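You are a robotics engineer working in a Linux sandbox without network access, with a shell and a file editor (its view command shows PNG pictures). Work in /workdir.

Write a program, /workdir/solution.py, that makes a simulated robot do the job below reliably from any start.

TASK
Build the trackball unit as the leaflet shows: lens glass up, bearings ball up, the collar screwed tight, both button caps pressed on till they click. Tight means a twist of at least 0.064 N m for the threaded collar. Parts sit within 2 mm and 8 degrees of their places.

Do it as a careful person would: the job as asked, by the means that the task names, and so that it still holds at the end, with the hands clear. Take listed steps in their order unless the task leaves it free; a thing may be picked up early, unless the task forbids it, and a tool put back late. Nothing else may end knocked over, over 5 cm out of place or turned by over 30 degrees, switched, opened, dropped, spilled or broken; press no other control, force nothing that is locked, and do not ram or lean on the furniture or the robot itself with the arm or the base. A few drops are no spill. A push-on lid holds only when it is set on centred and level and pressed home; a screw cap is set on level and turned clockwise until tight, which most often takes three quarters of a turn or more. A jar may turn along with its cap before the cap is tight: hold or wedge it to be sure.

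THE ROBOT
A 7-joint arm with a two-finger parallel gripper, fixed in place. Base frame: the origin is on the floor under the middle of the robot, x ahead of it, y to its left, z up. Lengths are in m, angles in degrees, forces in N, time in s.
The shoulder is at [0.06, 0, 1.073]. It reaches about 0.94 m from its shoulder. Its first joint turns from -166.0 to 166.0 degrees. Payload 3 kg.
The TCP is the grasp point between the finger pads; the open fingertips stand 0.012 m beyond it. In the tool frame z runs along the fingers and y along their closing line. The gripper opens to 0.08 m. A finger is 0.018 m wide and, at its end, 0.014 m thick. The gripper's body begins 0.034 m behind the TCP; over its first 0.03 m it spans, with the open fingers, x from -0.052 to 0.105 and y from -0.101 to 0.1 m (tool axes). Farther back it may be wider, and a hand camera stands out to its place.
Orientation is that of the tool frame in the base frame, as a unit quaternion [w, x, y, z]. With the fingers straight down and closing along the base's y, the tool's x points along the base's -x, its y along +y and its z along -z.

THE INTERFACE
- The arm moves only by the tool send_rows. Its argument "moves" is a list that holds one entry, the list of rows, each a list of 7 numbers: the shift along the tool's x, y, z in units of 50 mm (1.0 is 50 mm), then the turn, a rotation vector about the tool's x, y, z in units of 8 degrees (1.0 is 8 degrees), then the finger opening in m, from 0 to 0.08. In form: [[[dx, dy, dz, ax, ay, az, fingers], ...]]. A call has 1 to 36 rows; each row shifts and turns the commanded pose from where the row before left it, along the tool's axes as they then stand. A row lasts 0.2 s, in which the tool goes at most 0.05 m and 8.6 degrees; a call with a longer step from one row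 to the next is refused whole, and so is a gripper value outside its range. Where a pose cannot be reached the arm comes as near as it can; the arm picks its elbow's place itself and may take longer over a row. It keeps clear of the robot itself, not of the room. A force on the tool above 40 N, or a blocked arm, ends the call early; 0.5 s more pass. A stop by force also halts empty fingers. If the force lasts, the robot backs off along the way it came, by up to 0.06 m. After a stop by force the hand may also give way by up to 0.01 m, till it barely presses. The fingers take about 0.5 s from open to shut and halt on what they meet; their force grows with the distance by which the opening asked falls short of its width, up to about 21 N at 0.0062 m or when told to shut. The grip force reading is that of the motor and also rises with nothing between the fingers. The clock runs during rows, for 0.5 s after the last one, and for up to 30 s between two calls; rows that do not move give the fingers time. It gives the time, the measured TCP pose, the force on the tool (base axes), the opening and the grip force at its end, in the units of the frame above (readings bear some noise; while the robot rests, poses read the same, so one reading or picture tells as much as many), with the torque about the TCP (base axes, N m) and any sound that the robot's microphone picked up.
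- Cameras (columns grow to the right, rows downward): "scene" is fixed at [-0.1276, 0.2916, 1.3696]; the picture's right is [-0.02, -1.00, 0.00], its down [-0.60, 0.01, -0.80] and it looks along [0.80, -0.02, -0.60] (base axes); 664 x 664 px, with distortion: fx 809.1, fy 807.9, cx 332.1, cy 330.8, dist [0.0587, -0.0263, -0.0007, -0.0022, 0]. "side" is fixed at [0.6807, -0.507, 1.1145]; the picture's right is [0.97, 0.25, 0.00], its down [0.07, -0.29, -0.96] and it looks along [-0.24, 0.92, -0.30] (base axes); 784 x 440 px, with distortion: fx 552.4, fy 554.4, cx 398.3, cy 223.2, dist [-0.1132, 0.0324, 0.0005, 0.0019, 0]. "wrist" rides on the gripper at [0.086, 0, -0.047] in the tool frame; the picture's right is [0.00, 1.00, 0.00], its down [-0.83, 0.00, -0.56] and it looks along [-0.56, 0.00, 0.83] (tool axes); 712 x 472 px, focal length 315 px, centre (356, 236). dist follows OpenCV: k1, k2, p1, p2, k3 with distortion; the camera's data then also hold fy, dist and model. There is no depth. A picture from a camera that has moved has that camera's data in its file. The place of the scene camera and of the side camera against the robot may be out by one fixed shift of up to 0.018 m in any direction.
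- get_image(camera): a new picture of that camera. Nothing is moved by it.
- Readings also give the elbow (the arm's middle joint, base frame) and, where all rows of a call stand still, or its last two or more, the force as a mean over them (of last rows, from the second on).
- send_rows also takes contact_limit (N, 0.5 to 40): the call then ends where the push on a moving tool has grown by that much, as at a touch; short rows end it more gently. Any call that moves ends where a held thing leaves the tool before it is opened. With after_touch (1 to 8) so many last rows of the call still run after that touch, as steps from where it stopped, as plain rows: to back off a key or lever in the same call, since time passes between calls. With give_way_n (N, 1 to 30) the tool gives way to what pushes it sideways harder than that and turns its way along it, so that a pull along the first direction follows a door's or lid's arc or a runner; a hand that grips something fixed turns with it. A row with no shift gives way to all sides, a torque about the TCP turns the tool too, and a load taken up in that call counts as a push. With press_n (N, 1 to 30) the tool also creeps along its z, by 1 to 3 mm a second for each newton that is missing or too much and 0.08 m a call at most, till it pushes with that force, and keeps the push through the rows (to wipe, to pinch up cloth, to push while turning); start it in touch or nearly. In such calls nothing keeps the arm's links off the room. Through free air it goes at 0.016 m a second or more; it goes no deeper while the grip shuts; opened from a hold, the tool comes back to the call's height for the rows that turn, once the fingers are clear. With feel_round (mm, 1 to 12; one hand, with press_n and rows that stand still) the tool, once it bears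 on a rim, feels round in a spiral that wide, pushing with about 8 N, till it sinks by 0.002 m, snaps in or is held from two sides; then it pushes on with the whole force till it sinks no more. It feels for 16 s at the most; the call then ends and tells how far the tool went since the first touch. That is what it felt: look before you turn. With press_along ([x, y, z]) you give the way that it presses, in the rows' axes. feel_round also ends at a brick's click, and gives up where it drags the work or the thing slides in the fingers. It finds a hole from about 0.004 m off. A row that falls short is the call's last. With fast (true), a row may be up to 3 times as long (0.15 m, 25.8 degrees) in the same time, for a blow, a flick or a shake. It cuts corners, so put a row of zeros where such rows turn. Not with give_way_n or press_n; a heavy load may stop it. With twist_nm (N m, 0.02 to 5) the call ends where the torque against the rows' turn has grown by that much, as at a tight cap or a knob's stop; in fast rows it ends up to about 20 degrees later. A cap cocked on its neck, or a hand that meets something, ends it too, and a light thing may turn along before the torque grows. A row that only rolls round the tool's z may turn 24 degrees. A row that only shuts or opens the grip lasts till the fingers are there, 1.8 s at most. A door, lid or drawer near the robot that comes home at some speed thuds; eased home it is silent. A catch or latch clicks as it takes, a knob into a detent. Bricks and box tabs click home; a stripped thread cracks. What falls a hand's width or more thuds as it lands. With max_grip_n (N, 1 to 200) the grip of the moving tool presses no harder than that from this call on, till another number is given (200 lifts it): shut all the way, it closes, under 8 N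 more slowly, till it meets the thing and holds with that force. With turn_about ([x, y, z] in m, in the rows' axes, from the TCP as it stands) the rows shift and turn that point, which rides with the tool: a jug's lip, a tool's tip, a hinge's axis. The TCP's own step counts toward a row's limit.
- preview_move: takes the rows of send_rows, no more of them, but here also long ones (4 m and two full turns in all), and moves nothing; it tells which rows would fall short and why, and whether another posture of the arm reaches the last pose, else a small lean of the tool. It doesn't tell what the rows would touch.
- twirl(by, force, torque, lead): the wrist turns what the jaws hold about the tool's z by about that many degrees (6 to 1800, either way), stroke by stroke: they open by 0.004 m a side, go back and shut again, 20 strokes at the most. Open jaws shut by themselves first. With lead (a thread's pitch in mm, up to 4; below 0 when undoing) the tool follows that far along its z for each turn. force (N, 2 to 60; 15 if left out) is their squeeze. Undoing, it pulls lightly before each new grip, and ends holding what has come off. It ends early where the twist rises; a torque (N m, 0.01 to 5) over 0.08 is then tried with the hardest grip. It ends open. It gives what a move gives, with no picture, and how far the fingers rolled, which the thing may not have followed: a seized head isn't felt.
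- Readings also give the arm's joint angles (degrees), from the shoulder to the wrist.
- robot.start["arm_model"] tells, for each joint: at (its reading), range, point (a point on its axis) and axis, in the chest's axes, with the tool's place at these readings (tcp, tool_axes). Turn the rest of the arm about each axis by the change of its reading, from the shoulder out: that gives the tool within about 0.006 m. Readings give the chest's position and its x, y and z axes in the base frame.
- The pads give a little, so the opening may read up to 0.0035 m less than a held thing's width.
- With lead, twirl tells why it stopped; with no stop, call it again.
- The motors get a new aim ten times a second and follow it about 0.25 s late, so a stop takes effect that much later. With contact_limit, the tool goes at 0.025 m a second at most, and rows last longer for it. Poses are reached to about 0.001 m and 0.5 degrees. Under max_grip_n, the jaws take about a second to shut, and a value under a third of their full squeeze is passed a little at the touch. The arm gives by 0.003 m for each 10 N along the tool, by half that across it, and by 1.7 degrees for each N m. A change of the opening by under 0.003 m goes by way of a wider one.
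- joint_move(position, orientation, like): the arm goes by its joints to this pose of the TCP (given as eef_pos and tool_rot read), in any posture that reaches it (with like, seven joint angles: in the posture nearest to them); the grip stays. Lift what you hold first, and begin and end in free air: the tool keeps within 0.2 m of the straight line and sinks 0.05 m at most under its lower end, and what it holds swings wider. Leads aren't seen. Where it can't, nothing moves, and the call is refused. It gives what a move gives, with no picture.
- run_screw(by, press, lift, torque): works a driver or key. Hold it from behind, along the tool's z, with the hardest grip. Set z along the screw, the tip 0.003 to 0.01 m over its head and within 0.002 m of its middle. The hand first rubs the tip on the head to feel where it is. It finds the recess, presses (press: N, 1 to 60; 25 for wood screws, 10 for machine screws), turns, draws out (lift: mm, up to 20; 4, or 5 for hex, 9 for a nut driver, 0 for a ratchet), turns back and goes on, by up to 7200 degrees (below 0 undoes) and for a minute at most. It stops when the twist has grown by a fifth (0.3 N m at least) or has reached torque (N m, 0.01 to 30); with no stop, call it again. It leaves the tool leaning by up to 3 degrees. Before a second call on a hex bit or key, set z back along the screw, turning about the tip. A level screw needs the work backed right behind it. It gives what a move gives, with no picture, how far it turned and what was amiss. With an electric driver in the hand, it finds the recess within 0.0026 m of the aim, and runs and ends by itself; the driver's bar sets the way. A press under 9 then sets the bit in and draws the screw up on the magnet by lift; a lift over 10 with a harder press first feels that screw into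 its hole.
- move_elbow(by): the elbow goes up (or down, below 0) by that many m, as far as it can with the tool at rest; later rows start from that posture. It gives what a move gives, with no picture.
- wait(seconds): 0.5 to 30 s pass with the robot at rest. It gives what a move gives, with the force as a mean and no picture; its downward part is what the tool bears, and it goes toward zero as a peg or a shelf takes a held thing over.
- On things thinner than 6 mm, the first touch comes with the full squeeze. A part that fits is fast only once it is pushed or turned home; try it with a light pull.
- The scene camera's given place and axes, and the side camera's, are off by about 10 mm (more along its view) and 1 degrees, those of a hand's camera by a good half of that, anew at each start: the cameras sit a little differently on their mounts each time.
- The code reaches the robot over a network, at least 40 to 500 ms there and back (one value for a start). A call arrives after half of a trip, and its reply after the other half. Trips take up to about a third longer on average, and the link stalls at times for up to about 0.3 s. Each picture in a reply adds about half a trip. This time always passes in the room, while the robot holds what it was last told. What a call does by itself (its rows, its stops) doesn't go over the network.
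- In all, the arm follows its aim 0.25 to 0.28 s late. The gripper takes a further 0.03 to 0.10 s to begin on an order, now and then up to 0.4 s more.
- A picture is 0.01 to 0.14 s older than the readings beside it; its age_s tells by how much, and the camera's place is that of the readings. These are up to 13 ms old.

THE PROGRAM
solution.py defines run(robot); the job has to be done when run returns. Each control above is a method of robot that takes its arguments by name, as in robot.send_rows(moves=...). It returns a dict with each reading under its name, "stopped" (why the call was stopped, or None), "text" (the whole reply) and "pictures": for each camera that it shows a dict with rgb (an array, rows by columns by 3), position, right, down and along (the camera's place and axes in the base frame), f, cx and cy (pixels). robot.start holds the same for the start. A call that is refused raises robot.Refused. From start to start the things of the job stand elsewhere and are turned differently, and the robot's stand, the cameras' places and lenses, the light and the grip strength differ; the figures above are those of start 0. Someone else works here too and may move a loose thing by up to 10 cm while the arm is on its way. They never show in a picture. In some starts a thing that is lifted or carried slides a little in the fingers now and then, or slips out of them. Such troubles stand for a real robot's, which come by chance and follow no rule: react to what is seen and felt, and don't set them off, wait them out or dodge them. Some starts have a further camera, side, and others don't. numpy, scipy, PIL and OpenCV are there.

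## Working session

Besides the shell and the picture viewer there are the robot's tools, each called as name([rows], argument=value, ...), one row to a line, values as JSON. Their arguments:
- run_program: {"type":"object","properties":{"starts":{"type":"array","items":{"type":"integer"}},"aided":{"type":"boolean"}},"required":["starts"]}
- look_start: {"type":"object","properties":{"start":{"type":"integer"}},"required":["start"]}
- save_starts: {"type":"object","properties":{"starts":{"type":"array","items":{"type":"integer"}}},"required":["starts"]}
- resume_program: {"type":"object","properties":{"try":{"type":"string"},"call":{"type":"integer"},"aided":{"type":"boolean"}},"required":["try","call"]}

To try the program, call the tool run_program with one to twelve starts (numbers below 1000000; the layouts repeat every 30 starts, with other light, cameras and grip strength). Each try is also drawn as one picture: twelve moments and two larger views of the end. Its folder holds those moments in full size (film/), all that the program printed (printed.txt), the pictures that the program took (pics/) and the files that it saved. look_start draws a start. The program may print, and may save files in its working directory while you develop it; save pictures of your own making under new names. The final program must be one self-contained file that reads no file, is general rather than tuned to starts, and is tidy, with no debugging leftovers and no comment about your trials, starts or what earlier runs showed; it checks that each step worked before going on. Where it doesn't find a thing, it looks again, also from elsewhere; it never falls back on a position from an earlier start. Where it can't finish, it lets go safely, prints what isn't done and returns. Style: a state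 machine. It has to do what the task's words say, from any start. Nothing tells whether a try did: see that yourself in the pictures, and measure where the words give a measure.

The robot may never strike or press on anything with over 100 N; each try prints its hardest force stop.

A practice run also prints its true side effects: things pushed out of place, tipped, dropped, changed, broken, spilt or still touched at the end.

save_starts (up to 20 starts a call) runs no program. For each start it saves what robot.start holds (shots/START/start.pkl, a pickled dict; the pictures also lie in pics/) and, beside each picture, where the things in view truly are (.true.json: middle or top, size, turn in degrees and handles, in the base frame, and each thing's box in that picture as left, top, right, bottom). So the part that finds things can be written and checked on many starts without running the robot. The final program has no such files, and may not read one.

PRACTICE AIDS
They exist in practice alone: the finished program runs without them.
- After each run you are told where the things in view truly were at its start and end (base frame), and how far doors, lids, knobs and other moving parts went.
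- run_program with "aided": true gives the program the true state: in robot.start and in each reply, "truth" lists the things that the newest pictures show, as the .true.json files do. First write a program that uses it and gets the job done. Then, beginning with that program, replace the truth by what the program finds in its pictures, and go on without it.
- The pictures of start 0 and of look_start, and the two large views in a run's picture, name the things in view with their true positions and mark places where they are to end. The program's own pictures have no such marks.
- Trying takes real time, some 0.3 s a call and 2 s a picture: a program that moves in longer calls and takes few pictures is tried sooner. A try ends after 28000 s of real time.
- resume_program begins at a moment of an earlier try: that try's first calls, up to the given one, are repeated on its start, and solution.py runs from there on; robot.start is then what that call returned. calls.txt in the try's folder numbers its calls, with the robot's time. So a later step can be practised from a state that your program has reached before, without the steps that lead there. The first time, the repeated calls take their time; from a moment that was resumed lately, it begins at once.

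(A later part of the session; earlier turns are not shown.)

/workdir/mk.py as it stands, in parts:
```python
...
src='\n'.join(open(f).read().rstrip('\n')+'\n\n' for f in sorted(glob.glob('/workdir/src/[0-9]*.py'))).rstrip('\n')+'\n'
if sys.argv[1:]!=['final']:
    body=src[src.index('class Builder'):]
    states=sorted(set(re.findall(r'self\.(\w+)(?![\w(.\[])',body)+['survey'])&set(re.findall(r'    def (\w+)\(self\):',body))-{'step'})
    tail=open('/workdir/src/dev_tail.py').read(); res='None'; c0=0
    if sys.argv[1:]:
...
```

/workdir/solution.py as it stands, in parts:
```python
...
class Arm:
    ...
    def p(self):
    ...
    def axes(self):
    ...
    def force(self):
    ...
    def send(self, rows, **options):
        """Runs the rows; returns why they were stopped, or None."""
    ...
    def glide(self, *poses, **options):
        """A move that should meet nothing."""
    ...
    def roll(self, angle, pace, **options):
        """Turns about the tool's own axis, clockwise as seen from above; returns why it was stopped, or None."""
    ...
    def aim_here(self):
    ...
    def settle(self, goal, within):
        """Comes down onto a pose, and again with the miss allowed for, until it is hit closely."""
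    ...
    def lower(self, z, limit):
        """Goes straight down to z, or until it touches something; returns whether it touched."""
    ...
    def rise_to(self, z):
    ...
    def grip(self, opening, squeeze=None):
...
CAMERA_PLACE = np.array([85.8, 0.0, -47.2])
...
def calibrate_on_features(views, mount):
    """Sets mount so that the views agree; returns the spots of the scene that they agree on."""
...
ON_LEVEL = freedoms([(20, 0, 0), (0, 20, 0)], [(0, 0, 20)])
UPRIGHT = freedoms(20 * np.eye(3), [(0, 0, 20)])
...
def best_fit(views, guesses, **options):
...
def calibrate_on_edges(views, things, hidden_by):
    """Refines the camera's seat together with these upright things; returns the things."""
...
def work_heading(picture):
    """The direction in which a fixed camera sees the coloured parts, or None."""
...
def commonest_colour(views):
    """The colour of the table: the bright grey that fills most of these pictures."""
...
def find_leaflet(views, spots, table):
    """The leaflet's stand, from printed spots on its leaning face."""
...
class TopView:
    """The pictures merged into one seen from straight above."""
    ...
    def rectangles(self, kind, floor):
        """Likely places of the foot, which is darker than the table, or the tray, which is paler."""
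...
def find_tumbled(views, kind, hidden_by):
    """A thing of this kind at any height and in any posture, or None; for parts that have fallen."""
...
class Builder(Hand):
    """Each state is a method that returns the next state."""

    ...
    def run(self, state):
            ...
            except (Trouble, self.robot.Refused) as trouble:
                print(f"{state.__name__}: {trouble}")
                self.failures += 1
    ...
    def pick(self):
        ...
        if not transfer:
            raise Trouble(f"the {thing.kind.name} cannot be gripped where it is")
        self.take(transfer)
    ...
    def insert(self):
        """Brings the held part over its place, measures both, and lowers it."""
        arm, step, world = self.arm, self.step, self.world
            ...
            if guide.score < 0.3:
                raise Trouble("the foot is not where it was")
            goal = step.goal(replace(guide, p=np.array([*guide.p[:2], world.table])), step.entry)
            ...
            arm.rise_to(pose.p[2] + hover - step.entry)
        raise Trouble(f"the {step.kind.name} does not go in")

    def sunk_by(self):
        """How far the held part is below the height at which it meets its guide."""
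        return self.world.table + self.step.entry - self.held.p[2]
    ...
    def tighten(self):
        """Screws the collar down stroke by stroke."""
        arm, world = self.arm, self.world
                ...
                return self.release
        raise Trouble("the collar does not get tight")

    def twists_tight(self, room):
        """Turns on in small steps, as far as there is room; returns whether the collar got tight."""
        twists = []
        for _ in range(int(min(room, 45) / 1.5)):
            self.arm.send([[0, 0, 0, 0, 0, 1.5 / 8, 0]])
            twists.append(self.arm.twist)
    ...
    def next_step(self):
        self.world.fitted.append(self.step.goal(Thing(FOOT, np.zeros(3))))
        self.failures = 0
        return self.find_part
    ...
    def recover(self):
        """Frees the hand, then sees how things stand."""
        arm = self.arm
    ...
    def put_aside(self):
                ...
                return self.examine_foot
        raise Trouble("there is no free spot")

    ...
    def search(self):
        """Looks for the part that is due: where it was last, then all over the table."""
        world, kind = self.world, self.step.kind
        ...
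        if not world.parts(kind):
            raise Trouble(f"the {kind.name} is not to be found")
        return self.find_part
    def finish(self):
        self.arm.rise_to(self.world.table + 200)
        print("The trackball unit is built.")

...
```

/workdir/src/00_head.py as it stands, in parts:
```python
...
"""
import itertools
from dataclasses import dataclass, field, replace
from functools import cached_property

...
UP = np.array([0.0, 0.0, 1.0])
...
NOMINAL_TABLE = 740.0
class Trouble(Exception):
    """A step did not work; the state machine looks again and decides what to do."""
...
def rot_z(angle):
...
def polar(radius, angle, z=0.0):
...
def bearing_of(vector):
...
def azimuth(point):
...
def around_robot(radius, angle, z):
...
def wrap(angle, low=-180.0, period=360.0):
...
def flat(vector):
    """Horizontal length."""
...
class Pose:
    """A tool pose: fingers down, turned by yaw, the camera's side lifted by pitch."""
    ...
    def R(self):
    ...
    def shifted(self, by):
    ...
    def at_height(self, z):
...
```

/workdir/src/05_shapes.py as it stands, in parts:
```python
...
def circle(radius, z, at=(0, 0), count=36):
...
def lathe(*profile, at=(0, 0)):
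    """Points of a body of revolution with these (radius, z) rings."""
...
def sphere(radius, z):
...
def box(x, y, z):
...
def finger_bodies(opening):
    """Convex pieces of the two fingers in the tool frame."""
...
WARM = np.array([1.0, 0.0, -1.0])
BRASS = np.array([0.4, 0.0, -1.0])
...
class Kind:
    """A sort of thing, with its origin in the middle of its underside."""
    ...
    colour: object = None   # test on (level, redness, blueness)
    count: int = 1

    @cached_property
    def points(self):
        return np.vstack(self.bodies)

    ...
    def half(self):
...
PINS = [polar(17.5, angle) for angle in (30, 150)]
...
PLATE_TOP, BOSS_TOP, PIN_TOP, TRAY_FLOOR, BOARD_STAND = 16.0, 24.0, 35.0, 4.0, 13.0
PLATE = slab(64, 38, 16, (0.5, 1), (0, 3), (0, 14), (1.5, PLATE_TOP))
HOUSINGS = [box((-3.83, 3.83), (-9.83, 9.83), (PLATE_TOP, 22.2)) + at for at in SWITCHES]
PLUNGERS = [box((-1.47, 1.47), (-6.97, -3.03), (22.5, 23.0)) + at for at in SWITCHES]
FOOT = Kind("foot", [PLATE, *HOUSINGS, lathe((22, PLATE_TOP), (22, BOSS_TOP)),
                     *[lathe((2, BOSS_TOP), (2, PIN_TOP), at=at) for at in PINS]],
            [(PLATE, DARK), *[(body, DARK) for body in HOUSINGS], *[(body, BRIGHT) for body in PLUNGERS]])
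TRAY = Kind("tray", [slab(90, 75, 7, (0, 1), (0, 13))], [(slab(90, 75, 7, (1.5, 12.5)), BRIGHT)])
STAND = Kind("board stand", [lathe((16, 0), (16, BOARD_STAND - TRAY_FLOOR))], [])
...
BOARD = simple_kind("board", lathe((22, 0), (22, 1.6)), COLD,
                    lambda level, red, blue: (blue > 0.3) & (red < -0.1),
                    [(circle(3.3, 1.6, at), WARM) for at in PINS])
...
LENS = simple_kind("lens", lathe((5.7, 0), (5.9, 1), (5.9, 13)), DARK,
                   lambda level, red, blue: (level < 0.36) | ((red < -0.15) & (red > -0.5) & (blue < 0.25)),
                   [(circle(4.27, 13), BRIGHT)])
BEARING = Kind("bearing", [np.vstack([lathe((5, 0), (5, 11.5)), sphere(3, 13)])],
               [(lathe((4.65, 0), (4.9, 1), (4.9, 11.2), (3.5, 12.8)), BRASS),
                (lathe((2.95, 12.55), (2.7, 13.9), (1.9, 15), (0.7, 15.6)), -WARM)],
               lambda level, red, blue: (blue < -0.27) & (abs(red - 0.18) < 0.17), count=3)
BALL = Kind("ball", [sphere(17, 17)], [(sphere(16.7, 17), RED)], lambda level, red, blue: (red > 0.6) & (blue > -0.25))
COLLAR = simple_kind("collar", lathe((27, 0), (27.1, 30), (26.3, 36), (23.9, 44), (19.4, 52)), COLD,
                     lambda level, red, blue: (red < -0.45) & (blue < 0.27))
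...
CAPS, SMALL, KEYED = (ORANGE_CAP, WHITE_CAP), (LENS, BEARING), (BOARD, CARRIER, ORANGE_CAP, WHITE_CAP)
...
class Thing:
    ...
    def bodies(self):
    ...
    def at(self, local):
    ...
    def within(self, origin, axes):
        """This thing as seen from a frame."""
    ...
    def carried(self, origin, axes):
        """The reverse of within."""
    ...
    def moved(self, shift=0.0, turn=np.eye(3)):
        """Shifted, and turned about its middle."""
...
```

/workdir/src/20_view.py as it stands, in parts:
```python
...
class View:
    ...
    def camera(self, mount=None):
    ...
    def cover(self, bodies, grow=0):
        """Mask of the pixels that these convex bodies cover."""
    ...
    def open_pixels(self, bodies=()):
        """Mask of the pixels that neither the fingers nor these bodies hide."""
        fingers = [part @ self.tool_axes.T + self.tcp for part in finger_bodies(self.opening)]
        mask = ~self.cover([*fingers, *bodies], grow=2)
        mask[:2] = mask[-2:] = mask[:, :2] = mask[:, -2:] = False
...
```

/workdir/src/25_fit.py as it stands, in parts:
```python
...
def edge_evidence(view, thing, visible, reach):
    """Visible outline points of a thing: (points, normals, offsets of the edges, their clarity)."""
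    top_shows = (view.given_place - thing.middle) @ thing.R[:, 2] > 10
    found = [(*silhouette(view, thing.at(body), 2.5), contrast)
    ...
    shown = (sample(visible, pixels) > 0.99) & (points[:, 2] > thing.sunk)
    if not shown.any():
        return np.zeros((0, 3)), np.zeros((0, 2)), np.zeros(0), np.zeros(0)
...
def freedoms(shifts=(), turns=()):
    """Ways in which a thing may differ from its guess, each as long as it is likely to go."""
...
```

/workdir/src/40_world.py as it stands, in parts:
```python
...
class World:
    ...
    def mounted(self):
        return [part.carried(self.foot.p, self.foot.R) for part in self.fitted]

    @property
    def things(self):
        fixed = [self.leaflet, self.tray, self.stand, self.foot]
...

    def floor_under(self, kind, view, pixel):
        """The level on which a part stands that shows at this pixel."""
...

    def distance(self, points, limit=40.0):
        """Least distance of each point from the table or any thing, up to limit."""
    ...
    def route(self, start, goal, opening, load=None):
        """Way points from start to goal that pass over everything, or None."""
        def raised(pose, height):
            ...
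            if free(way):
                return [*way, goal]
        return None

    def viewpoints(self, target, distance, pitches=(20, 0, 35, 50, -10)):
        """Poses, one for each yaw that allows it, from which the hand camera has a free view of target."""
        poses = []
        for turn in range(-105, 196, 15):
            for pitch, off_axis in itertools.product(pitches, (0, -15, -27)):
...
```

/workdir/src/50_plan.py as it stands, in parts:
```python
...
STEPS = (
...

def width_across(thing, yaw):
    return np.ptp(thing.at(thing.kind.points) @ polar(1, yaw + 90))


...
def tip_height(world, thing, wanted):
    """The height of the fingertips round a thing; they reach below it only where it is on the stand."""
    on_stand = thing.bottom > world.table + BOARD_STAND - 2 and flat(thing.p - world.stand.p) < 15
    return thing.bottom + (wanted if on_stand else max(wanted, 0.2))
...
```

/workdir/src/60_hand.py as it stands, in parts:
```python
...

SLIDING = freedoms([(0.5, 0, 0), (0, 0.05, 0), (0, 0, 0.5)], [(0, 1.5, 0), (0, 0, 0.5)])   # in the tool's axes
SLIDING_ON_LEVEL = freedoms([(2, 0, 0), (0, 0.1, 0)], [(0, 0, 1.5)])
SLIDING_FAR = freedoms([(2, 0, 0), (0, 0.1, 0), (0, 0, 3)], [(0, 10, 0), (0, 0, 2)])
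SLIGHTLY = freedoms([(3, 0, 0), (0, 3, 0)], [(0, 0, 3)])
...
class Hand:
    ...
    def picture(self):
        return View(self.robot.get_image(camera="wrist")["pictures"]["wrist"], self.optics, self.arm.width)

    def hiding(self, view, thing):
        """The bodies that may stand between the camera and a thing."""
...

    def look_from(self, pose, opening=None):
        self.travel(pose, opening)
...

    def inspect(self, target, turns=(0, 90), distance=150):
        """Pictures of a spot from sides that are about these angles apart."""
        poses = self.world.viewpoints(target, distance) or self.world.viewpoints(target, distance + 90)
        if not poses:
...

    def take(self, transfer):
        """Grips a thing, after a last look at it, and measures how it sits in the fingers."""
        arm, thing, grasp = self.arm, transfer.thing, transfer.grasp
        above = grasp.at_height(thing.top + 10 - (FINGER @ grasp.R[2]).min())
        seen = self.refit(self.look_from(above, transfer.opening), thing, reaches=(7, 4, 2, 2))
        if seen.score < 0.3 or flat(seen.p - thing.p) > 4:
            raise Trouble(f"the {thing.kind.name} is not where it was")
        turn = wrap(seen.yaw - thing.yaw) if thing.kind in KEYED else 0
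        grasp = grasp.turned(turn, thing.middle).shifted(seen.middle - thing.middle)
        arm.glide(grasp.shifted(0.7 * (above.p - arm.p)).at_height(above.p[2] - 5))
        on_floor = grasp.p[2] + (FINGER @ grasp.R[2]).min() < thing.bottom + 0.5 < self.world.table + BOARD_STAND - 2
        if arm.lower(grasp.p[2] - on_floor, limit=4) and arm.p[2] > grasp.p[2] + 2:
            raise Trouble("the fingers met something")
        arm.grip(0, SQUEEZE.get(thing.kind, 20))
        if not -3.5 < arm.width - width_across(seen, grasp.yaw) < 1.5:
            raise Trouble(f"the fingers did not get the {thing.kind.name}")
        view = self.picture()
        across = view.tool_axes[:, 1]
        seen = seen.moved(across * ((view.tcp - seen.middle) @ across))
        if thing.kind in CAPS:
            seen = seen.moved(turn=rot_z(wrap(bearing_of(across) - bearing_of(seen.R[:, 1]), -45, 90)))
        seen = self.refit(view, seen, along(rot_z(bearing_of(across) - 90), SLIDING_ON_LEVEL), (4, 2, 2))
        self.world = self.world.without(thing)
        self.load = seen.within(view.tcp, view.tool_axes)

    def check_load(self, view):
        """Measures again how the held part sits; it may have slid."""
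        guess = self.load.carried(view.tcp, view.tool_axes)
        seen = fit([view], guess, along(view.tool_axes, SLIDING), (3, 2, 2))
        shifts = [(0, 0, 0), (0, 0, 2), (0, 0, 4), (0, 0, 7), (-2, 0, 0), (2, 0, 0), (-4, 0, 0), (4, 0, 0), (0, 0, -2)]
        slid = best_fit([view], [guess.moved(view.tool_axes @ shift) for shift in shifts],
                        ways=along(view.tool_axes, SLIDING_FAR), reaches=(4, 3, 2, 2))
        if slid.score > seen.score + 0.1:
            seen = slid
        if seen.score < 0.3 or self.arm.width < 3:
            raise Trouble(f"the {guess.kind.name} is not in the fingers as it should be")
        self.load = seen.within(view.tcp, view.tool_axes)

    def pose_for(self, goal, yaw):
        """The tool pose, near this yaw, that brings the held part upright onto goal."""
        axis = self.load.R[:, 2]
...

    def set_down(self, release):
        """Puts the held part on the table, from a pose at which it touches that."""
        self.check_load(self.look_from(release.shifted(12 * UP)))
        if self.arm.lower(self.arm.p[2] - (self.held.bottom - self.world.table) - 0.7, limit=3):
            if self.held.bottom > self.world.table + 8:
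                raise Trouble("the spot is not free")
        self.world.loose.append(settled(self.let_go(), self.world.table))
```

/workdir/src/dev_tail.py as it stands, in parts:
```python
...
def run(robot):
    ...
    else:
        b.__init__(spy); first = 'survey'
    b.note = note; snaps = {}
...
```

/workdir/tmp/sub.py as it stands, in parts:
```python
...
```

```bash
cd /workdir && cat > tmp/e1.py <<'E'
exec(open('/workdir/tmp/sub.py').read())
sub('05_shapes.py','''    count: int = 1

    @cached_property
    def points''','''    count: int = 1
    knob: tuple = None      # height and radius of a mirror ball on it, which shows no steady edge

    @cached_property
    def points''')
between('05_shapes.py','BEARING = Kind(','BALL = Kind','''BEARING = Kind("bearing", [np.vstack([lathe((5, 0), (5, 11.5)), sphere(3, 13)])],
               [(lathe((4.65, 0), (4.9, 1), (4.9, 11.2), (3.5, 12.8)), BRASS), (circle(3.0, 12.7), -WARM)],
               lambda level, red, blue: (blue < -0.27) & (abs(red - 0.18) < 0.17), count=3, knob=(13, 3.5))
''')
sub('25_fit.py','''    if not shown.any():''','''    if thing.kind.knob:
        to_knob = thing.at(UP * thing.kind.knob[0]) - points
        to_eye = (eye - points) / np.linalg.norm(eye - points, axis=1, keepdims=True)
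        shown &= ((to_knob * to_eye).sum(1) < 1) | (np.linalg.norm(np.cross(to_knob, to_eye), axis=1) > thing.kind.knob[1])
    if not shown.any():''')
sub('25_fit.py','''    top_shows = (view.given_place - thing.middle) @ thing.R[:, 2] > 10''','''    eye = view.camera()[0]
    top_shows = (eye - thing.middle) @ thing.R[:, 2] > 10''')
sub('20_view.py','''        """Mask of the pixels that neither the fingers nor these bodies hide."""
        fingers = [part @ self.tool_axes.T + self.tcp for part in finger_bodies(self.opening)]
        mask = ~self.cover([*fingers, *bodies], grow=2)''','''        """Mask of the pixels that neither the fingers nor these bodies (a list, or a function of the view) hide."""
        fingers = [part @ self.tool_axes.T + self.tcp for part in finger_bodies(self.opening)]
        mask = ~self.cover([*fingers, *(bodies(self) if callable(bodies) else bodies)], grow=2)''')
E
python3 tmp/e1.py; cat > tmp/t8.py <<'E'
exec(open('/workdir/tmp/dev.py').read())
P=pics('018_start0'); Q=pics('016')
data=[]
for v in [P[c] for c in (89,94,113,225,107,110)]+[v for c,v in Q.items() if v.tag.startswith('pick:bear') and v.opening>15]:
    v.world=v.world; ts=v.world.parts(BEARING)
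    t=min(ts,key=lambda t:flat(t.p-v.tcp)); data.append((v,t))
def model(r0,r1,z1,r2,z2,r3,z3):
    BEARING.outline=[(lathe((r0,0),(r1,1),(r1,z1),(r2,z2)),BRASS),(circle(r3,z3),-WARM)]
def cost(x):
    model(*x); return np.array([fit([v],t,reaches=(4,2,2)).score for v,t in data])
x=np.array([4.65,4.9,11.2,3.5,12.8,3.0,12.7]); print(cost(x))
for it in range(3):
  for k in range(7):
    c=[(cost(x+d*np.eye(7)[k]).mean(),d) for d in (-.3,-.15,-.07,0,.07,.15,.3)]; x[k]+=max(c)[1]
  print(x,cost(x))
E
python3 tmp/t8.py
```

```text
[0.87 0.81 0.76 0.78 0.82 0.78 0.84 0.79 0.79]
[ 4.35  4.97 11.05  3.2  12.5   2.93 12.55] [0.84 0.91 0.89 0.88 0.85 0.83 0.89 0.88 0.84]
[ 4.05  4.97 11.05  3.2  12.5   2.86 12.55] [0.85 0.93 0.93 0.9  0.86 0.85 0.91 0.91 0.84]
[ 4.05  4.97 11.05  3.35 12.5   2.86 12.55] [0.85 0.93 0.93 0.9  0.86 0.85 0.91 0.91 0.86]
```

```bash
cd /workdir && cat >> tmp/t8.py <<'E'
print()
H=[(v,v.load.carried(v.tcp,v.tool_axes)) for v in [P[100],P[119],Q[122],Q[164],Q[202]]]
for r0,zc in [(4.05,1),(4.3,1),(4.5,1),(4.5,.5),(4.7,1),(4.7,.4),(4.95,.4)]:
  best=[]
  for dz in np.arange(-1.2,.4,.15):
    BEARING.outline=[(lathe((r0,0),(4.97,zc),(4.97,11.05+dz),(3.35,12.5+dz)),BRASS),(circle(2.86,12.55+dz),-WARM)]
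    a=np.mean([fit([v],t,reaches=(4,2,2)).score for v,t in data]); b=np.mean([fit([v],t,along(v.tool_axes,freedoms([(3,0,0),(0,.3,0),(0,0,1)])),(4,2,2)).score for v,t in H])
    best.append((a+b,dz,a,b))
  print(r0,zc,np.round(max(best),3))
E
sed -i 's/^for it in range(3)/for it in range(0)/' tmp/t8.py; python3 tmp/t8.py
```

```text
[0.87 0.81 0.76 0.78 0.82 0.78 0.84 0.79 0.79]

4.05 1 [ 1.73 -0.    0.89  0.84]
4.3 1 [ 1.72 -0.15  0.88  0.84]
4.5 1 [ 1.72 -0.3   0.88  0.84]
4.5 0.5 [ 1.73 -0.3   0.89  0.84]
4.7 1 [ 1.72 -0.45  0.88  0.84]
4.7 0.4 [ 1.73 -0.45  0.89  0.84]
4.95 0.4 [ 1.72 -0.6   0.88  0.84]
```

```bash
cd /workdir && grep -h -E "snap|click|heard" runs/016_start0/calls.log runs/016_start0/dev.log runs/017_start0/*.log | cut -c1-420 | head; grep -E "left the tool" runs/016_start0/calls.log | cut -c1-400; cat runs/018_start31/dev.log | head -20
```

```text
363 press:orange cap8 2 {'press_n': 15, 'feel_round': 2} 578.6 [575.1, 273.3, 774.7] [1.2, 0.2, 0.5] [0.03, 0.02, -0.02] 0.0389 21.0 ['mean force: [-1.44, -1.3, 9.35]', 'the tool went since the first touch: [-0.0004, 0.0001, -0.0012]', 'heard: snap', 'stopped in row 2: it sank and bears again, or is held from two sides; the commanded pose is now the measured one']
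heard: snap
382 insert:white cap9 24 {} 611.0 [575.7, 287.9, 840.4] [-1.4, 2.3, 0.9] [-0.22, -0.12, 0.01] 0.0 15.7 ['stopped in row 17: the held thing left the tool; the commanded pose is now the measured one']
0 survey:board0 >> t=0.0 real=0 cpu=0
16 calibrate:board0 >> t=26.7 real=39 cpu=13
24 place_foot:board0 >> t=57.5 real=61 cpu=17
27 place_foot:board0  refit foot d [-0.5, 0.12, 0.0] -0.03 s 0.69
30 place_foot:board0 TROUBLE the fingers did not get the foot
30 recover:board0 >> t=72.9 real=73 cpu=17
31 examine_foot:board0 >> t=73.9 real=73 cpu=17
37 examine_foot:board0 foot [-0.04, -0.21, 0.0] 0.00 0.90
37 find_part:board0 >> t=85.3 real=86 cpu=20
42 pick:board0 >> t=100.8 real=98 cpu=21
42 pick:board0 TROUBLE the board cannot be gripped where it is
42 recover:board0 >> t=100.8 real=101 cpu=25
43 examine_foot:board0 >> t=106.4 real=104 cpu=25
49 examine_foot:board0 foot [0.12, 0.11, 0.0] -0.01 0.89
49 find_part:board0 >> t=118.4 real=118 cpu=28
53 pick:board0 >> t=129.0 real=127 cpu=29
53 pick:board0 TROUBLE the board cannot be gripped where it is
53 recover:board0 >> t=129.0 real=130 cpu=32
54 examine_foot:board0 >> t=134.6 real=133 cpu=32
60 examine_foot:board0 foot [0.04, 0.01, 0.0] -0.04 0.90
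```

```bash
cd /workdir && cat > tmp/e2.py <<'E'
exec(open('/workdir/tmp/sub.py').read())
sub('05_shapes.py','[(lathe((4.65, 0), (4.9, 1), (4.9, 11.2), (3.5, 12.8)), BRASS), (circle(3.0, 12.7), -WARM)]','[(lathe((4.65, 0), (4.97, 0.4), (4.97, 10.6), (3.35, 12.05)), BRASS), (circle(2.86, 12.1), -WARM)]')
sub('00_head.py','from functools import cached_property','from functools import cached_property, partial')
sub('00_head.py','import itertools\n','import itertools\nfrom contextlib import suppress\n')
sub('50_plan.py','''def width_across(thing, yaw):
    return np.ptp(thing.at(thing.kind.points) @ polar(1, yaw + 90))''','''def width_across(thing, yaw):
    """The width between fingers that close on a thing at this yaw; the foot is held by its boss."""
    return np.ptp(thing.at(BOSS if thing.kind is FOOT else thing.kind.points) @ polar(1, yaw + 90))''')
sub('50_plan.py','on_stand = thing.bottom > world.table + BOARD_STAND - 2 and flat(thing.p - world.stand.p) < 15','on_stand = world.stand and thing.bottom > world.stand.top - 2 and flat(thing.p - world.stand.p) < 15')
sub('05_shapes.py','''FOOT = Kind("foot", [PLATE, *HOUSINGS, lathe((22, PLATE_TOP), (22, BOSS_TOP)),
                     *[lathe((2, BOSS_TOP), (2, PIN_TOP), at=at) for at in PINS]],''','''BOSS = lathe((22, PLATE_TOP), (22, BOSS_TOP))
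FOOT = Kind("foot", [PLATE, *HOUSINGS, BOSS, *[lathe((2, BOSS_TOP), (2, PIN_TOP), at=at) for at in PINS]],''')
sub('40_world.py','''    def floor_under(''','''    def hiding(self, view, thing, load=None):
        """The bodies that may stand between the camera and a thing."""
        eye, level, bodies = view.camera()[0], max(thing.bottom, thing.sunk) + 2, []
        for other in self.things + ([load.carried(view.tcp, view.tool_axes)] if load else []):
            itself = other.kind is thing.kind and (thing.kind.count == 1 or flat(other.middle - thing.middle) < 9)
            if itself or other.kind in (TRAY, STAND):
                continue
            for body in other.bodies:
                over = body[:, 2].min() > level and flat(body.mean(0) - thing.p) < thing.kind.half.max()
                before = body[:, 2].max() > level and flat(body.mean(0) - eye) < flat(thing.middle - eye) - 3
                if over or before:
                    bodies.append(body)
        return bodies

    def floor_under(''')
between('60_hand.py','    def hiding(','    def look_from','''    def refit(self, views, thing, ways=ON_LEVEL, reaches=(5, 3, 2, 2)):
        return fit(views, thing, ways, reaches, partial(self.world.hiding, thing=thing, load=self.load))

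    def travel(self, goal, opening=None):
        """Goes over everything to a pose, setting the fingers on the way, and comes down warily."""
        arm = self.arm
        arm.aim_here()
        way = self.world.route(arm.aim, goal, max(arm.width, opening or 0), self.load)
        if way is None:
            raise Trouble("there is no free way")
        if opening:
            arm.glide(way[0])
            arm.opening = min(opening, 80)
        pace = 40 if not self.load else 8 if self.load.kind is BALL else 16
        if way[-1].p[2] < goal.p[2] + 5:
            arm.glide(*way, goal, shift=pace, rest=2)
        else:
            arm.glide(*way, shift=pace, rest=1)
            arm.glide(goal, shift=5, rest=2, contact_limit=6)

''')
sub('40_world.py','return [*way, goal]','return way')
sub('40_world.py','"""Way points from start to goal that pass over everything, or None."""','"""Way points that pass over everything, from above start to above goal; None if there are none."""')
between('60_hand.py','    def take(','    def pose_for','''    def take(self, transfer):
        """Grips a thing after a last look at it."""
        arm, thing, grasp = self.arm, transfer.thing, transfer.grasp
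        tips = (FINGER @ grasp.R[2]).min()
        above = grasp.at_height(thing.top + 10 - tips)
        seen = self.refit([self.look_from(above, transfer.opening)], thing, reaches=(7, 4, 2, 2))
        self.world = self.world.without(thing)
        if seen.score < 0.3 or flat(seen.p - thing.p) > 4:
            raise Trouble(f"the {thing.kind.name} is not where it was")
        turn = wrap(seen.yaw - thing.yaw) if thing.kind in KEYED else 0
        grasp = grasp.turned(turn, thing.middle).shifted(seen.middle - thing.middle)
        arm.glide(grasp.at_height(above.p[2] - 5))
        on_floor = grasp.p[2] + tips < thing.bottom + 0.5 < self.world.table + BOARD_STAND - 2
        if arm.lower(grasp.p[2] - on_floor, limit=4) and arm.p[2] > grasp.p[2] + 2:
            raise Trouble("the fingers met something")
        arm.grip(0, SQUEEZE.get(thing.kind, 20))
        if not -3.5 < arm.width - width_across(seen, grasp.yaw) < 1.5:
            raise Trouble(f"the fingers did not get the {thing.kind.name}")
        across = arm.axes[:, 1]
        seen = seen.moved(across * ((arm.p - seen.middle) @ across))
        if thing.kind in CAPS and thing.tilt < 10:
            seen = seen.moved(turn=rot_z(wrap(bearing_of(across) - bearing_of(seen.R[:, 1]), -45, 90)))
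        self.load = seen.within(arm.p, arm.axes)

    def check_load(self, view):
        """Measures how the held part sits, since it may have slid; returns whether it was made out."""
        guess = self.load.carried(view.tcp, view.tool_axes)
        seen = fit([view], guess, along(view.tool_axes, SLIDING), (4, 2, 2))
        shifts = [(0, 0, z) for z in (0, 2, 4, 7, -2, -5)] + [(x, 0, 0) for x in (-4, -2, 2, 4)]
        slid = best_fit([view], [guess.moved(view.tool_axes @ shift) for shift in shifts],
                        ways=along(view.tool_axes, SLIDING_FAR), reaches=(4, 3, 2, 2))
        self.note(" load", seen.score, slid.score, (slid.p - seen.p) @ view.tool_axes, slid.tilt)
        if slid.score > seen.score + 0.1:
            seen = slid
        if self.arm.width < 3:
            raise Trouble(f"the {guess.kind.name} has left the fingers")
        if seen.score > 0.4:
            self.load = seen.within(view.tcp, view.tool_axes)
        return seen.score > 0.4

''')
between('60_hand.py','SLIDING = ','SLIDING_FAR','''SLIDING = freedoms([(0.7, 0, 0), (0, 0.05, 0), (0, 0, 0.5)], [(0, 0.7, 0), (0, 0, 0.7)])   # in the tool's axes
''')
between('60_hand.py','    def set_down',None,'''    def set_down(self, release):
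        """Puts the held part on the table, from a pose at which it touches that."""
        arm, table = self.arm, self.world.table
        self.check_load(self.look_from(release.shifted(12 * UP)))
        lowest = min(self.held.bottom + 0.7, (FINGER @ arm.axes[2]).min() + arm.p[2] + 1)
        if arm.lower(arm.p[2] - lowest + table - 1.4, limit=3) and self.held.bottom > table + 10:
            raise Trouble("the spot is not free")
        self.world.loose.append(settled(self.let_go(), table))
''')
sub('60_hand.py','''    def inspect(self, target, turns=(0, 90), distance=150):
        """Pictures of a spot from sides that are about these angles apart."""
        poses = self.world.viewpoints(target, distance) or self.world.viewpoints(target, distance + 90)''','''    def inspect(self, target, turns, distance, pitch=20):
        """Pictures of a spot from sides that are about these angles apart."""
        poses = self.world.viewpoints(target, distance, pitch) or self.world.viewpoints(target, distance + 90, pitch)''')
sub('40_world.py','def viewpoints(self, target, distance, pitches=(20, 0, 35, 50, -10)):','def viewpoints(self, target, distance, best_pitch):')
sub('40_world.py','''        poses = []
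        for turn in range(-105, 196, 15):''','''        poses, pitches = [], sorted((0, 20, 35, 50, -10), key=lambda pitch: abs(pitch - best_pitch + 3))
        for turn in range(-105, 196, 15):''')
E
python3 tmp/e2.py
cat > src/70_task.py <<'E'
# ---------------------------------------------------------------- the state machine

SEATED = freedoms([(0.4, 0, 0), (0, 0.4, 0), (0, 0, 3)], 2 * np.eye(3))
NEARBY = box(np.arange(-2, 2.01, 0.1), np.arange(-1.5, 1.51, 0.1), (0,))   # in the tool's axes
PATIENCE = 8   # setbacks borne in one step


def likeliest(expected, misses):
    """The place near the expected pose at which a part is likeliest to go in, given where it did not."""
    places = expected.p + NEARBY @ expected.R.T
    odds = np.exp(-(NEARBY[:, 0] / 0.8) ** 2 - (NEARBY[:, 1] / 0.55) ** 2)
    for miss in misses:
        odds *= 1 - 0.8 * np.exp(-(flat(places - miss) / 0.45) ** 2)
    return places[odds.argmax()]


def is_home(part, goal):
    off = part.within(goal.p, goal.R)
    return part.score > 0.35 and flat(off.p) < 1.6 and -2.5 < off.p[2] < 1.4 and off.tilt < 6 and abs(off.yaw) < 7


class Builder(Hand):
    """Each state is a method that returns the next state."""

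    def __init__(self, robot):
        super().__init__(robot)
        self.heading = work_heading(robot.start["pictures"]["scene"])
        self.overview = []
        self.target = None      # the loose part that is due
        self.place = None       # the tool pose planned for putting it in
        self.last_seen = None   # where that part was last
        self.setbacks = 0

    @property
    def step(self):
        return STEPS[len(self.world.fitted)]

    def run(self, state):
        while state and self.setbacks <= PATIENCE:
            try:
                state = state()
            except (Trouble, self.robot.Refused) as trouble:
                print(f"{state.__name__}: {trouble}")
                self.setbacks += 1
                state = self.recover
        if state:
            self.give_up()

    # -------- getting to know the table

    def find_work(self):
        """Looks about with the hand camera if the fixed one does not show the parts."""
        self.arm.rise_to(NOMINAL_TABLE + 300)
        for turn in (0, 45, -45, 90, -90):
            if self.heading is None:
                self.arm.glide(Pose(around_robot(480, turn, 1050), turn, -6), rest=2)
                self.heading = work_heading(self.robot.get_image(camera="wrist")["pictures"]["wrist"])
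        if self.heading is None:
            raise Trouble("the parts are not in sight")
        return self.survey

    def survey(self):
        """Looks over the table from all sides and enters what stands there."""
        heading, world, self.heading = self.heading, self.world, None
        poses = [*[Pose(around_robot(510, heading + turn, 1000), heading + turn, -6) for turn in (-25, 0, 25)],
                 Pose(around_robot(560, heading + 20, 910), heading + 110, 30),
                 *[Pose(around_robot(610, heading + turn, 905), heading + turn + 180, 48) for turn in (20, 0, -20)],
                 Pose(around_robot(560, heading - 20, 910), heading - 110, 30)]
        views = self.overview = []
        for pose in poses:
            self.arm.glide(pose, rest=2)
            views.append(self.picture())
        self.optics.table_colour = commonest_colour(views[3:])
        leaflet = find_leaflet(views, calibrate_on_features(views, self.optics.mount), world.table)
        if not leaflet:
            raise Trouble("the leaflet is not in sight")
        hidden = leaflet.bodies
        top = TopView(views, around_robot(680, azimuth(leaflet.p), 0), world.table + 12, hidden)
        feet = [foot.moved(turn=rot_z(half)) for foot in top.rectangles(FOOT, world.table) for half in (0, 180)]
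        foot = best_fit(views, feet, hidden_by=hidden, reaches=(6, 4, 3, 2))
        tray = best_fit(views, top.rectangles(TRAY, world.table), hidden_by=hidden + foot.bodies, reaches=(6, 4, 3, 2))
        self.note("found", leaflet.score, foot.score, tray.score)
        if foot.score < 0.25:
            raise Trouble("the foot is not in sight")
        world.leaflet, world.top_view, world.foot, world.tray, self.heading = leaflet, top, foot, tray, heading
        world.update(views)
        for board in world.parts(BOARD):
            if board.bottom > world.table + BOARD_STAND - 2:
                world.stand = Thing(STAND, board.p - UP * STAND.height)
        return self.calibrate

    def calibrate(self):
        """Measures the foot from close by, and with it the table's height and the camera's seat."""
        world = self.world
        views = self.inspect(world.foot.middle, (0, 90, 180, 270), 160)
        feet = [self.refit(views, world.foot.moved(turn=rot_z(half)), UPRIGHT, (8, 5, 3, 2)) for half in (0, 180)]
        foot = max(feet, key=lambda foot: foot.score)
        self.note("feet", feet[0].score, feet[1].score)
        if foot.score < 0.5:
            world.foot = None
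            raise Trouble("the foot is not where it was")
        world.foot = foot
        foot, *loose = calibrate_on_edges(views + self.overview, [foot, *world.loose], world.hiding)
        rise = foot.p[2] - world.table
        world.foot, world.table = foot, foot.p[2]
        world.loose = [new.moved(UP * (old.p[2] + rise - new.p[2])) for old, new in zip(world.loose, loose)]
        return self.place_foot

    def place_foot(self):
        """Slides the bare foot a little if the hand cannot do every step where it stands."""
        transfer = not (self.world.fitted or foot_suits(self.world)) and plan_foot_shift(self.world)
        if not transfer:
            return self.find_part
        self.take(transfer)
        turned = self.arm.aim.turned(transfer.release.yaw - transfer.grasp.yaw, transfer.grasp.p)
        self.arm.glide(turned.shifted(transfer.release.p - transfer.grasp.p), shift=4, turn=2.5)
        self.world.foot = settled(self.let_go(), self.world.table)
        self.setbacks += 1
        return self.examine_foot

    # -------- one step of the leaflet

    def find_part(self):
        """Measures the part that is due from close by."""
        world, kind = self.world, self.step.kind
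        if not world.parts(kind):
            return self.search
        thing = min(world.parts(kind), key=lambda thing: (thing.tilt > 10, flat(thing.p - world.foot.p)))
        self.last_seen = thing.middle
        views = self.inspect(thing.middle, (0, 90, 180) if thing.tilt > 10 else (0, 90), 130 + 2 * kind.half.max())
        seen = [new for new in world.update(views) if new.kind is kind and flat(new.middle - thing.middle) < 25]
        if not seen:
            self.world = world.without(thing)
            seen = self.world.enter_tumbled(views, kind)
        if not seen:
            self.setbacks += 1
            return self.find_part
        self.target = seen[0]
        return self.pick

    def pick(self):
        """Takes the part; if it cannot go straight to its place, puts it on a better spot first."""
        thing = self.target
        transfer = plan_mounting(self.world, self.step, thing)
        if transfer:
            self.place = transfer.release
            self.take(transfer)
            return self.insert
        transfer = plan_move(self.world, self.step, thing)
        if not transfer:
            raise Trouble(f"the {thing.kind.name} cannot be gripped where it is")
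        self.take(transfer)
        self.set_down(transfer.release)
        self.setbacks += 1
        return self.find_part

    def insert(self):
        """Brings the held part over its place, measures both, and lowers it."""
        arm, step, world = self.arm, self.step, self.world
        hover = 14 if step.kind in CAPS else 4
        self.last_seen = step.goal(world.foot).middle
        self.travel(self.pose_for(step.goal(world.foot, step.entry + hover), self.place.yaw))
        for _ in range(4):
            view = self.picture()
            if not self.check_load(view):
                raise Trouble(f"the {step.kind.name} is askew in the fingers")
            guide = self.refit([view], world.mounted[1] if step.kind in (*SMALL, BALL) else world.foot, SLIGHTLY)
            if guide.score < 0.3:
                raise Trouble("the foot is not where it was")
            goal = step.goal(replace(guide, p=np.array([*guide.p[:2], world.table])), step.entry)
            if self.press_on(goal) if step.kind in CAPS else self.peck(goal):
                return self.tighten if step.kind is COLLAR else self.release
            arm.rise_to(arm.p[2] + self.sunk_by() + hover)
        raise Trouble(f"the {step.kind.name} does not go in")

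    def sunk_by(self):
        """How far the held part is below the height at which it meets its guide."""
        return self.world.table + self.step.entry - self.held.p[2]

    def peck(self, goal):
        """Dips the held part lightly at its place, again and again, until it goes in; returns whether it did."""
        arm, lags, misses = self.arm, [np.zeros(3)], []
        for _ in range(6):
            entry = self.pose_for(goal, self.place.yaw)
            aim = replace(entry, p=likeliest(entry, misses) - np.mean(lags, axis=0))
            arm.glide(aim.shifted(2 * UP), aim.shifted(-0.8 * UP), rest=3)
            lags.append((arm.p - arm.aim.p) * [1, 1, 0])
            went_in = self.ease_down(entry)
            self.note("peck", went_in, (arm.p - entry.p) @ entry.R, arm.force @ entry.R)
            if went_in:
                return True
            if goal.kind in SMALL and not misses:
                sight = self.load.p - CAMERA_PLACE
                self.load = self.load.moved(-self.sunk_by() * sight / sight[2])
            misses.append(arm.p)
            arm.glide(arm.aim.at_height(arm.p[2] + max(self.sunk_by(), 0) + 3))
        return False

    def ease_down(self, entry):
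        """Lowers the held part in steps too short to push it hard; returns whether it got in."""
        arm, depth = self.arm, self.step.entry - self.step.release
        while self.sunk_by() < min(depth - 0.5, 5):
            self.note("   down", (arm.p - entry.p) @ entry.R, arm.force @ entry.R)
            delicate = self.step.kind in SMALL and self.sunk_by() < 2
            if arm.force[2] > (1.3 if delicate else 4):
                return self.sunk_by() > depth - 1.5
            arm.glide(arm.aim.shifted(-UP * min(1.3 if delicate else 2, depth - self.sunk_by() + 0.3)), rest=3)
        if depth > 5:
            arm.lower(arm.p[2] + self.sunk_by() - depth - (self.step.kind is not BOARD), limit=4)
        return self.sunk_by() > depth - 1.5

    def press_on(self, goal):
        """Sets the held cap on its switch and presses it home; returns whether it clicked."""
        arm, entry = self.arm, self.pose_for(goal, self.place.yaw)
        arm.clicked = False
        arm.settle(entry.shifted(UP), within=0.35)
        arm.lower(entry.p[2] - self.step.entry + self.step.home - 1, limit=4)
        self.note("lowered", self.sunk_by(), (arm.p - entry.p) @ entry.R)
        if not arm.clicked:
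            arm.send([[0] * 7] * 2, press_n=15, feel_round=2)
            arm.aim_here()
        self.note("press", arm.clicked, self.sunk_by(), (arm.p - entry.p) @ entry.R, arm.reply["stopped"])
        return arm.clicked

    def tighten(self):
        """Screws the collar down stroke by stroke."""
        arm, world = self.arm, self.world
        grasp = Pose(world.foot.at(UP * 51), 0)
        yaws = azimuth(grasp.p) + np.arange(-100, 195, 6.0)
        others = replace(world, foot=None, fitted=[])
        spans = ndimage.label([others.clearance(replace(grasp, yaw=yaw), 64) > 5 for yaw in yaws])[0]
        if not spans.any():
            raise Trouble("there is no room to turn the collar")
        yaws = yaws[spans == np.bincount(spans)[1:].argmax() + 1]
        if not self.load:
            self.travel(replace(grasp, yaw=yaws[-1]), 64)
        self.load = None
        for _ in range(int(1800 / max(np.ptp(yaws), 60)) + 1):
            arm.grip(64)
            arm.roll(arm.aim.yaw - yaws[-1], pace=22)
            arm.settle(replace(grasp, yaw=yaws[-1]), within=0.5)
            arm.grip(0, SQUEEZE[COLLAR])
            stopped = arm.roll(np.ptp(yaws), pace=12, press_n=3, twist_nm=0.07)
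            self.note("stroke", np.ptp(yaws), arm.aim.yaw - yaws[0], arm.p[2] - grasp.p[2], arm.width, stopped)
            if stopped and self.twists_tight(arm.aim.yaw - yaws[0]):
                self.load = self.step.goal(world.foot).within(arm.p, arm.axes)
                return self.release
        raise Trouble("the collar does not get tight")

    def twists_tight(self, room):
        """Turns on in small steps, as far as there is room; returns whether the collar got tight."""
        twists, tight = [], False
        while not tight and len(twists) < min(room, 45) / 1.5:
            self.arm.roll(1.5, pace=1.5, keep_aim=True)
            twists.append(self.arm.twist)
            tight = sum(twists[-2:]) > 2 * 0.13 or sum(twists[-10:]) > 10 * 0.1
        self.arm.aim_here()
        self.note("twists", twists)
        return tight

    def measure(self, views, step):
        """A step's part as the pictures show it at, or a little over, its place."""
        guesses = [step.goal(self.world.foot, step.home + high) for high in (0, 2.5, 5.5, 9)]
        if step.kind in SMALL:
            guesses = [replace(guess, sunk=guess.top - (1.5 if step.kind is LENS else 7)) for guess in guesses]
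        seen = max((self.refit(views, guess, SEATED, (4, 3, 2, 2)) for guess in guesses), key=lambda part: part.score)
        self.note("seen", seen.within(guesses[0].p, guesses[0].R).p, seen.tilt, wrap(seen.yaw - guesses[0].yaw), seen.score)
        return replace(seen, sunk=-np.inf)

    def release(self):
        """Lets the part go and looks whether it sits in its place."""
        world, step = self.world, self.step
        self.let_go()
        view = self.picture()
        turns = (0, -7, -15, -25) if step.kind is COLLAR else (0,)
        foot = best_fit([view], [world.foot.moved(turn=rot_z(turn)) for turn in turns], ways=SLIGHTLY,
                        hidden_by=world.hiding(view, world.foot) + step.goal(world.foot).bodies)
        self.note("foot", foot.p - world.foot.p, wrap(foot.yaw - world.foot.yaw), foot.score)
        if foot.score > 0.4:
            world.foot = foot
        if not is_home(self.measure([view], step), step.goal(world.foot)):
            raise Trouble(f"the {step.kind.name} is not seen to sit right")
        return self.next_step

    def next_step(self):
        self.world.fitted.append(self.step.goal(Thing(FOOT, np.zeros(3))))
        self.setbacks = 0
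        return self.find_part if len(self.world.fitted) < len(STEPS) else self.finish

    def finish(self):
        with suppress(Trouble, self.robot.Refused):
            self.arm.rise_to(self.world.table + 160)
        print("The trackball unit is built.")

    # -------- when something has gone wrong

    def recover(self):
        """Frees the hand, then sees how things stand."""
        arm = self.arm
        arm.aim_here()
        if self.load and self.load.kind is not FOOT:
            if arm.width > 3:
                return self.put_aside
            self.last_seen = np.array([*arm.p[:2], self.world.table + 10])
        self.load = None
        arm.grip(arm.opening or arm.width + 8)
        return self.examine_foot if self.world.foot and self.heading is not None else self.find_work

    def put_aside(self):
        """Sets the held part down on a free spot."""
        arm, world = self.arm, self.world
        for spot, turn in itertools.product(world.free_spots(arm.p)[:60:6], (0, 45, -45, 90, -90)):
            pose = Pose(np.zeros(3), azimuth(spot) + turn, arm.aim.pitch)
            part = self.load.carried(pose.p, pose.R)
            pose = pose.shifted([*(spot - part.middle)[:2], spot[2] - min(part.bottom, (FINGER @ pose.R[2]).min())])
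            if world.clearance(pose.shifted(UP), arm.width + 10) > 3:
                self.set_down(pose)
                return self.examine_foot
        raise Trouble("there is no free spot")

    def examine_foot(self):
        """Measures the foot anew, and looks whether the part that is due is on it."""
        world, step = self.world, self.step
        views = self.inspect(world.foot.middle, (0, 90, 180), 170, pitch=0)
        foot = self.refit(views, world.foot, reaches=(8, 5, 3, 2))
        self.note("foot", foot.p - world.foot.p, wrap(foot.yaw - world.foot.yaw), foot.score)
        if foot.score < 0.5:
            world.foot = None
            raise Trouble("the foot is not where it was")
        world.foot = foot
        world.update(views)
        if not world.missing(step.kind):
            return self.place_foot
        part = self.measure(views, step)
        if part.score < 0.45:
            return self.find_part if world.enter_tumbled(views, step.kind) else self.search
        if step.kind is COLLAR:
            return self.tighten
        if is_home(part, step.goal(foot)) and (self.arm.clicked or step.kind not in CAPS):
            return self.next_step
        self.target = part
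        world.loose.append(part)
        return self.pick

    def search(self):
        """Looks for the part that is due: where it was last, then all over the table."""
        world, kind = self.world, self.step.kind
        centre = world.foot.p if self.last_seen is None else self.last_seen
        spots = [around_robot(radius, self.heading + turn, world.table)
                 for turn in (0, 22, -22, 44, -44) for radius in (480, 640, 800)]
        for spot in [centre, *sorted(spots, key=lambda spot: flat(spot - centre))]:
            views = self.inspect(spot, (0, 120), 260)
            world.update(views)
            if not world.missing(kind) or world.enter_tumbled(views, kind):
                break
        if not world.parts(kind):
            raise Trouble(f"the {kind.name} is not to be found")
        return self.find_part

    def give_up(self):
        """Puts down what the hand holds, lifts it clear, and tells what is not done."""
        with suppress(Trouble, self.robot.Refused):
            if self.load and self.load.kind is not FOOT and self.arm.width > 3:
                self.arm.aim_here()
                self.put_aside()
        with suppress(Trouble, self.robot.Refused):
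            self.arm.aim_here()
            self.arm.grip(self.arm.width + 8)
            self.arm.rise_to(self.world.table + 160)
        print("Not fitted:", ", ".join(step.kind.name for step in STEPS[len(self.world.fitted):]))


def run(robot):
    builder = Builder(robot)
    builder.run(builder.find_work)
E
cat > tmp/e3.py <<'E'
exec(open('/workdir/tmp/sub.py').read())
sub('70_task.py','self.arm.roll(1.5, pace=1.5, keep_aim=True)','self.arm.send([[0, 0, 0, 0, 0, 1.5 / 8, 0]])')
sub('40_world.py','''    def distance(self, points''','''    def enter_tumbled(self, views, kind):
        """Enters a part of this kind that leans or lies on something, if the pictures show one; returns a list."""
        known = [body for thing in self.loose for body in thing.bodies]
        part = find_tumbled(views, kind, self.screens + known)
        self.loose += [part] if part else []
        return [part] if part else []

    def distance(self, points''')
sub('70_task.py','''        self.world.fitted.append(self.step.goal(Thing(FOOT, np.zeros(3))))
        self.setbacks = 0''','''        self.world.fitted.append(self.step.goal(Thing(FOOT, np.zeros(3))))
        self.setbacks, self.arm.clicked = 0, False''')
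sub('dev_tail.py',"first = 'survey'","first = 'find_work'")
E
python3 tmp/e3.py
python3 - <<'E'
s=open('/workdir/mk.py').read()
s=s.replace("if sys.argv[1:]!=['final']:","if sys.argv[1:]==['final']: src=re.sub(r'(?m)^ *self\\.note\\(.*\\n','',src)\nelse:").replace("['survey']","['find_work','give_up']").replace("-{'step'}","-{'step','sunk_by'}")
open('/workdir/mk.py','w').write(s)
E
python3 mk.py; tail -4 solution.py | cut -c1-300; python3 -m pyflakes solution.py 2>/dev/null | head
```

```text
93883
    pickle.dump(dict(pics=spy.pics, snaps=snaps, top=_dumps(b.world.top_view)), open('log.pkl', 'wb'))
STATES=['calibrate', 'examine_foot', 'find_part', 'find_work', 'finish', 'give_up', 'insert', 'next_step', 'pick', 'place_foot', 'put_aside', 'recover', 'release', 'search', 'survey', 'tighten']
CALL0=0
RESUME=None
```

```bash
cd /workdir && python3 - <<'E'
exec(open('/workdir/tmp/sub.py').read())
sub('40_world.py','for part in self.fitted]\n\n    @property\n    def things','for part in self.fitted if self.foot]\n\n    @property\n    def things')
E
python3 mk.py; cat tmp/t4.py | head -30; timeout 500 python3 tmp/t4.py 0 4 2>&1 | tail -12 | cut -c1-200
```

```text
93896
exec(open('/workdir/tmp/dev.py').read())
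M=pickle.load(open('/workdir/tmp/mounts.pkl','rb'))
NM={'board':'board','carrier':'carrier','lens':'barrel','bearing':'unit','ball':'red ball','collar':'collar','orange cap':'cap','white cap':'cap','foot':'foot','tray':'tray'}
def err(t,T):
    c=[(flat(t.middle-np.array(x['centre'])*1000),x) for x in T if NM[t.kind.name] in x['name']]
    return min(c,key=lambda e:e[0])
for r in SURVEYS[int(sys.argv[1]):int(sys.argv[2])]:
    L,V,o,T=load(r); o.mount[:],P=M[r]; t0=time.time()
    o.table_colour=commonest_colour(V[3:]); w=World()
    lf=w.leaflet=find_leaflet(V,P,740); tl=[t for t in T if t['name']=='leaflet'][0]
    if r=='014_start31': lf=w.leaflet=Thing(LEAFLET,np.r_[np.array(tl['centre'][:2])*1000,740]-rot_z(tl['yaw'])@[0,96.5,0],rot_z(tl['yaw']))
    print(r,'leaf',(lf.at(np.array([0,96.5,0]))-np.array(tl['centre'])*1000)[:2].round(1),round(lf.yaw-tl['yaw'],1),round(lf.score,2),end=' ')
    tv=w.top_view=TopView(V,around_robot(680,azimuth(lf.p),0),752,lf.bodies)
    w.foot=best_fit(V,[g.moved(0,rot_z(a)) for g in tv.rectangles(FOOT,740) for a in (0,180)],hidden_by=lf.bodies,reaches=(6,4,3,2))
    w.tray=best_fit(V,tv.rectangles(TRAY,740),hidden_by=lf.bodies+w.foot.bodies,reaches=(6,4,3,2))
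    w.update(V)
    for t in [w.foot,w.tray]+w.loose:
        e,x=err(t,T); print(f"{t.kind.name[:3]}:{e:.1f}/{t.score*100:.0f}"+(f"/y{wrap(t.yaw-x['yaw'],-90,180) if t.kind in CAPS+(TRAY,) else wrap(t.yaw-x['yaw']):.0f}" if t.kind in KEYED+(FOOT,TRAY) else '')+(f"/TILT{t.tilt:.0f},{bearing_of(t.R[:,2]):.0f}vs{x['tilt']}" if t.tilt>5 or x['tilt']>5 else ''),end=' ')
    print(round(time.time()-t0,1),len(w.free_spots(w.foot.p)))
014_start31 leaf [0. 0.] 0.0 0.0 foo:1.8/73/y0 tra:2.4/58/y-0 boa:0.8/89/y-0 col:1.2/88 bal:1.3/87 car:0.3/81/y-0 ora:1.4/75/y-1 whi:1.0/64/y1 bea:0.5/90 bea:1.4/89 bea:0.9/86 len:0.8/89/TILT90,57vs90
014_start32 leaf [0.4 0.5] -0.0 0.75 foo:0.7/60/y-1 tra:1.7/48/y-0 boa:0.5/97/y-0 col:0.6/80 bal:0.2/76 car:0.3/83/y-0 ora:1.1/60/y1 whi:0.9/76/y-0 bea:1.0/85 bea:0.9/84 bea:1.0/81 len:0.7/94 11.6 247
015_start30 leaf [ 0.4 -0.6] 0.1 0.75 foo:0.6/74/y-0 tra:1.5/39/y0 boa:0.9/93/y0 col:0.4/97 bal:0.5/70 car:0.4/91/y0 ora:1.2/78/y-0 whi:0.7/68/y0 bea:0.4/87 bea:0.4/78 bea:0.7/70 len:0.5/92 11.3 285
015_start33 leaf [-1.4 -0.2] 0.0 0.63 foo:0.2/58/y0 tra:2.1/56/y0 boa:0.5/96/y0 col:0.9/88 bal:0.6/74 car:0.3/81/y-0 ora:1.2/55/y0 whi:1.3/66/y0 bea:0.6/82 bea:0.2/80 bea:0.7/76 len:0.8/92 10.9 223
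```

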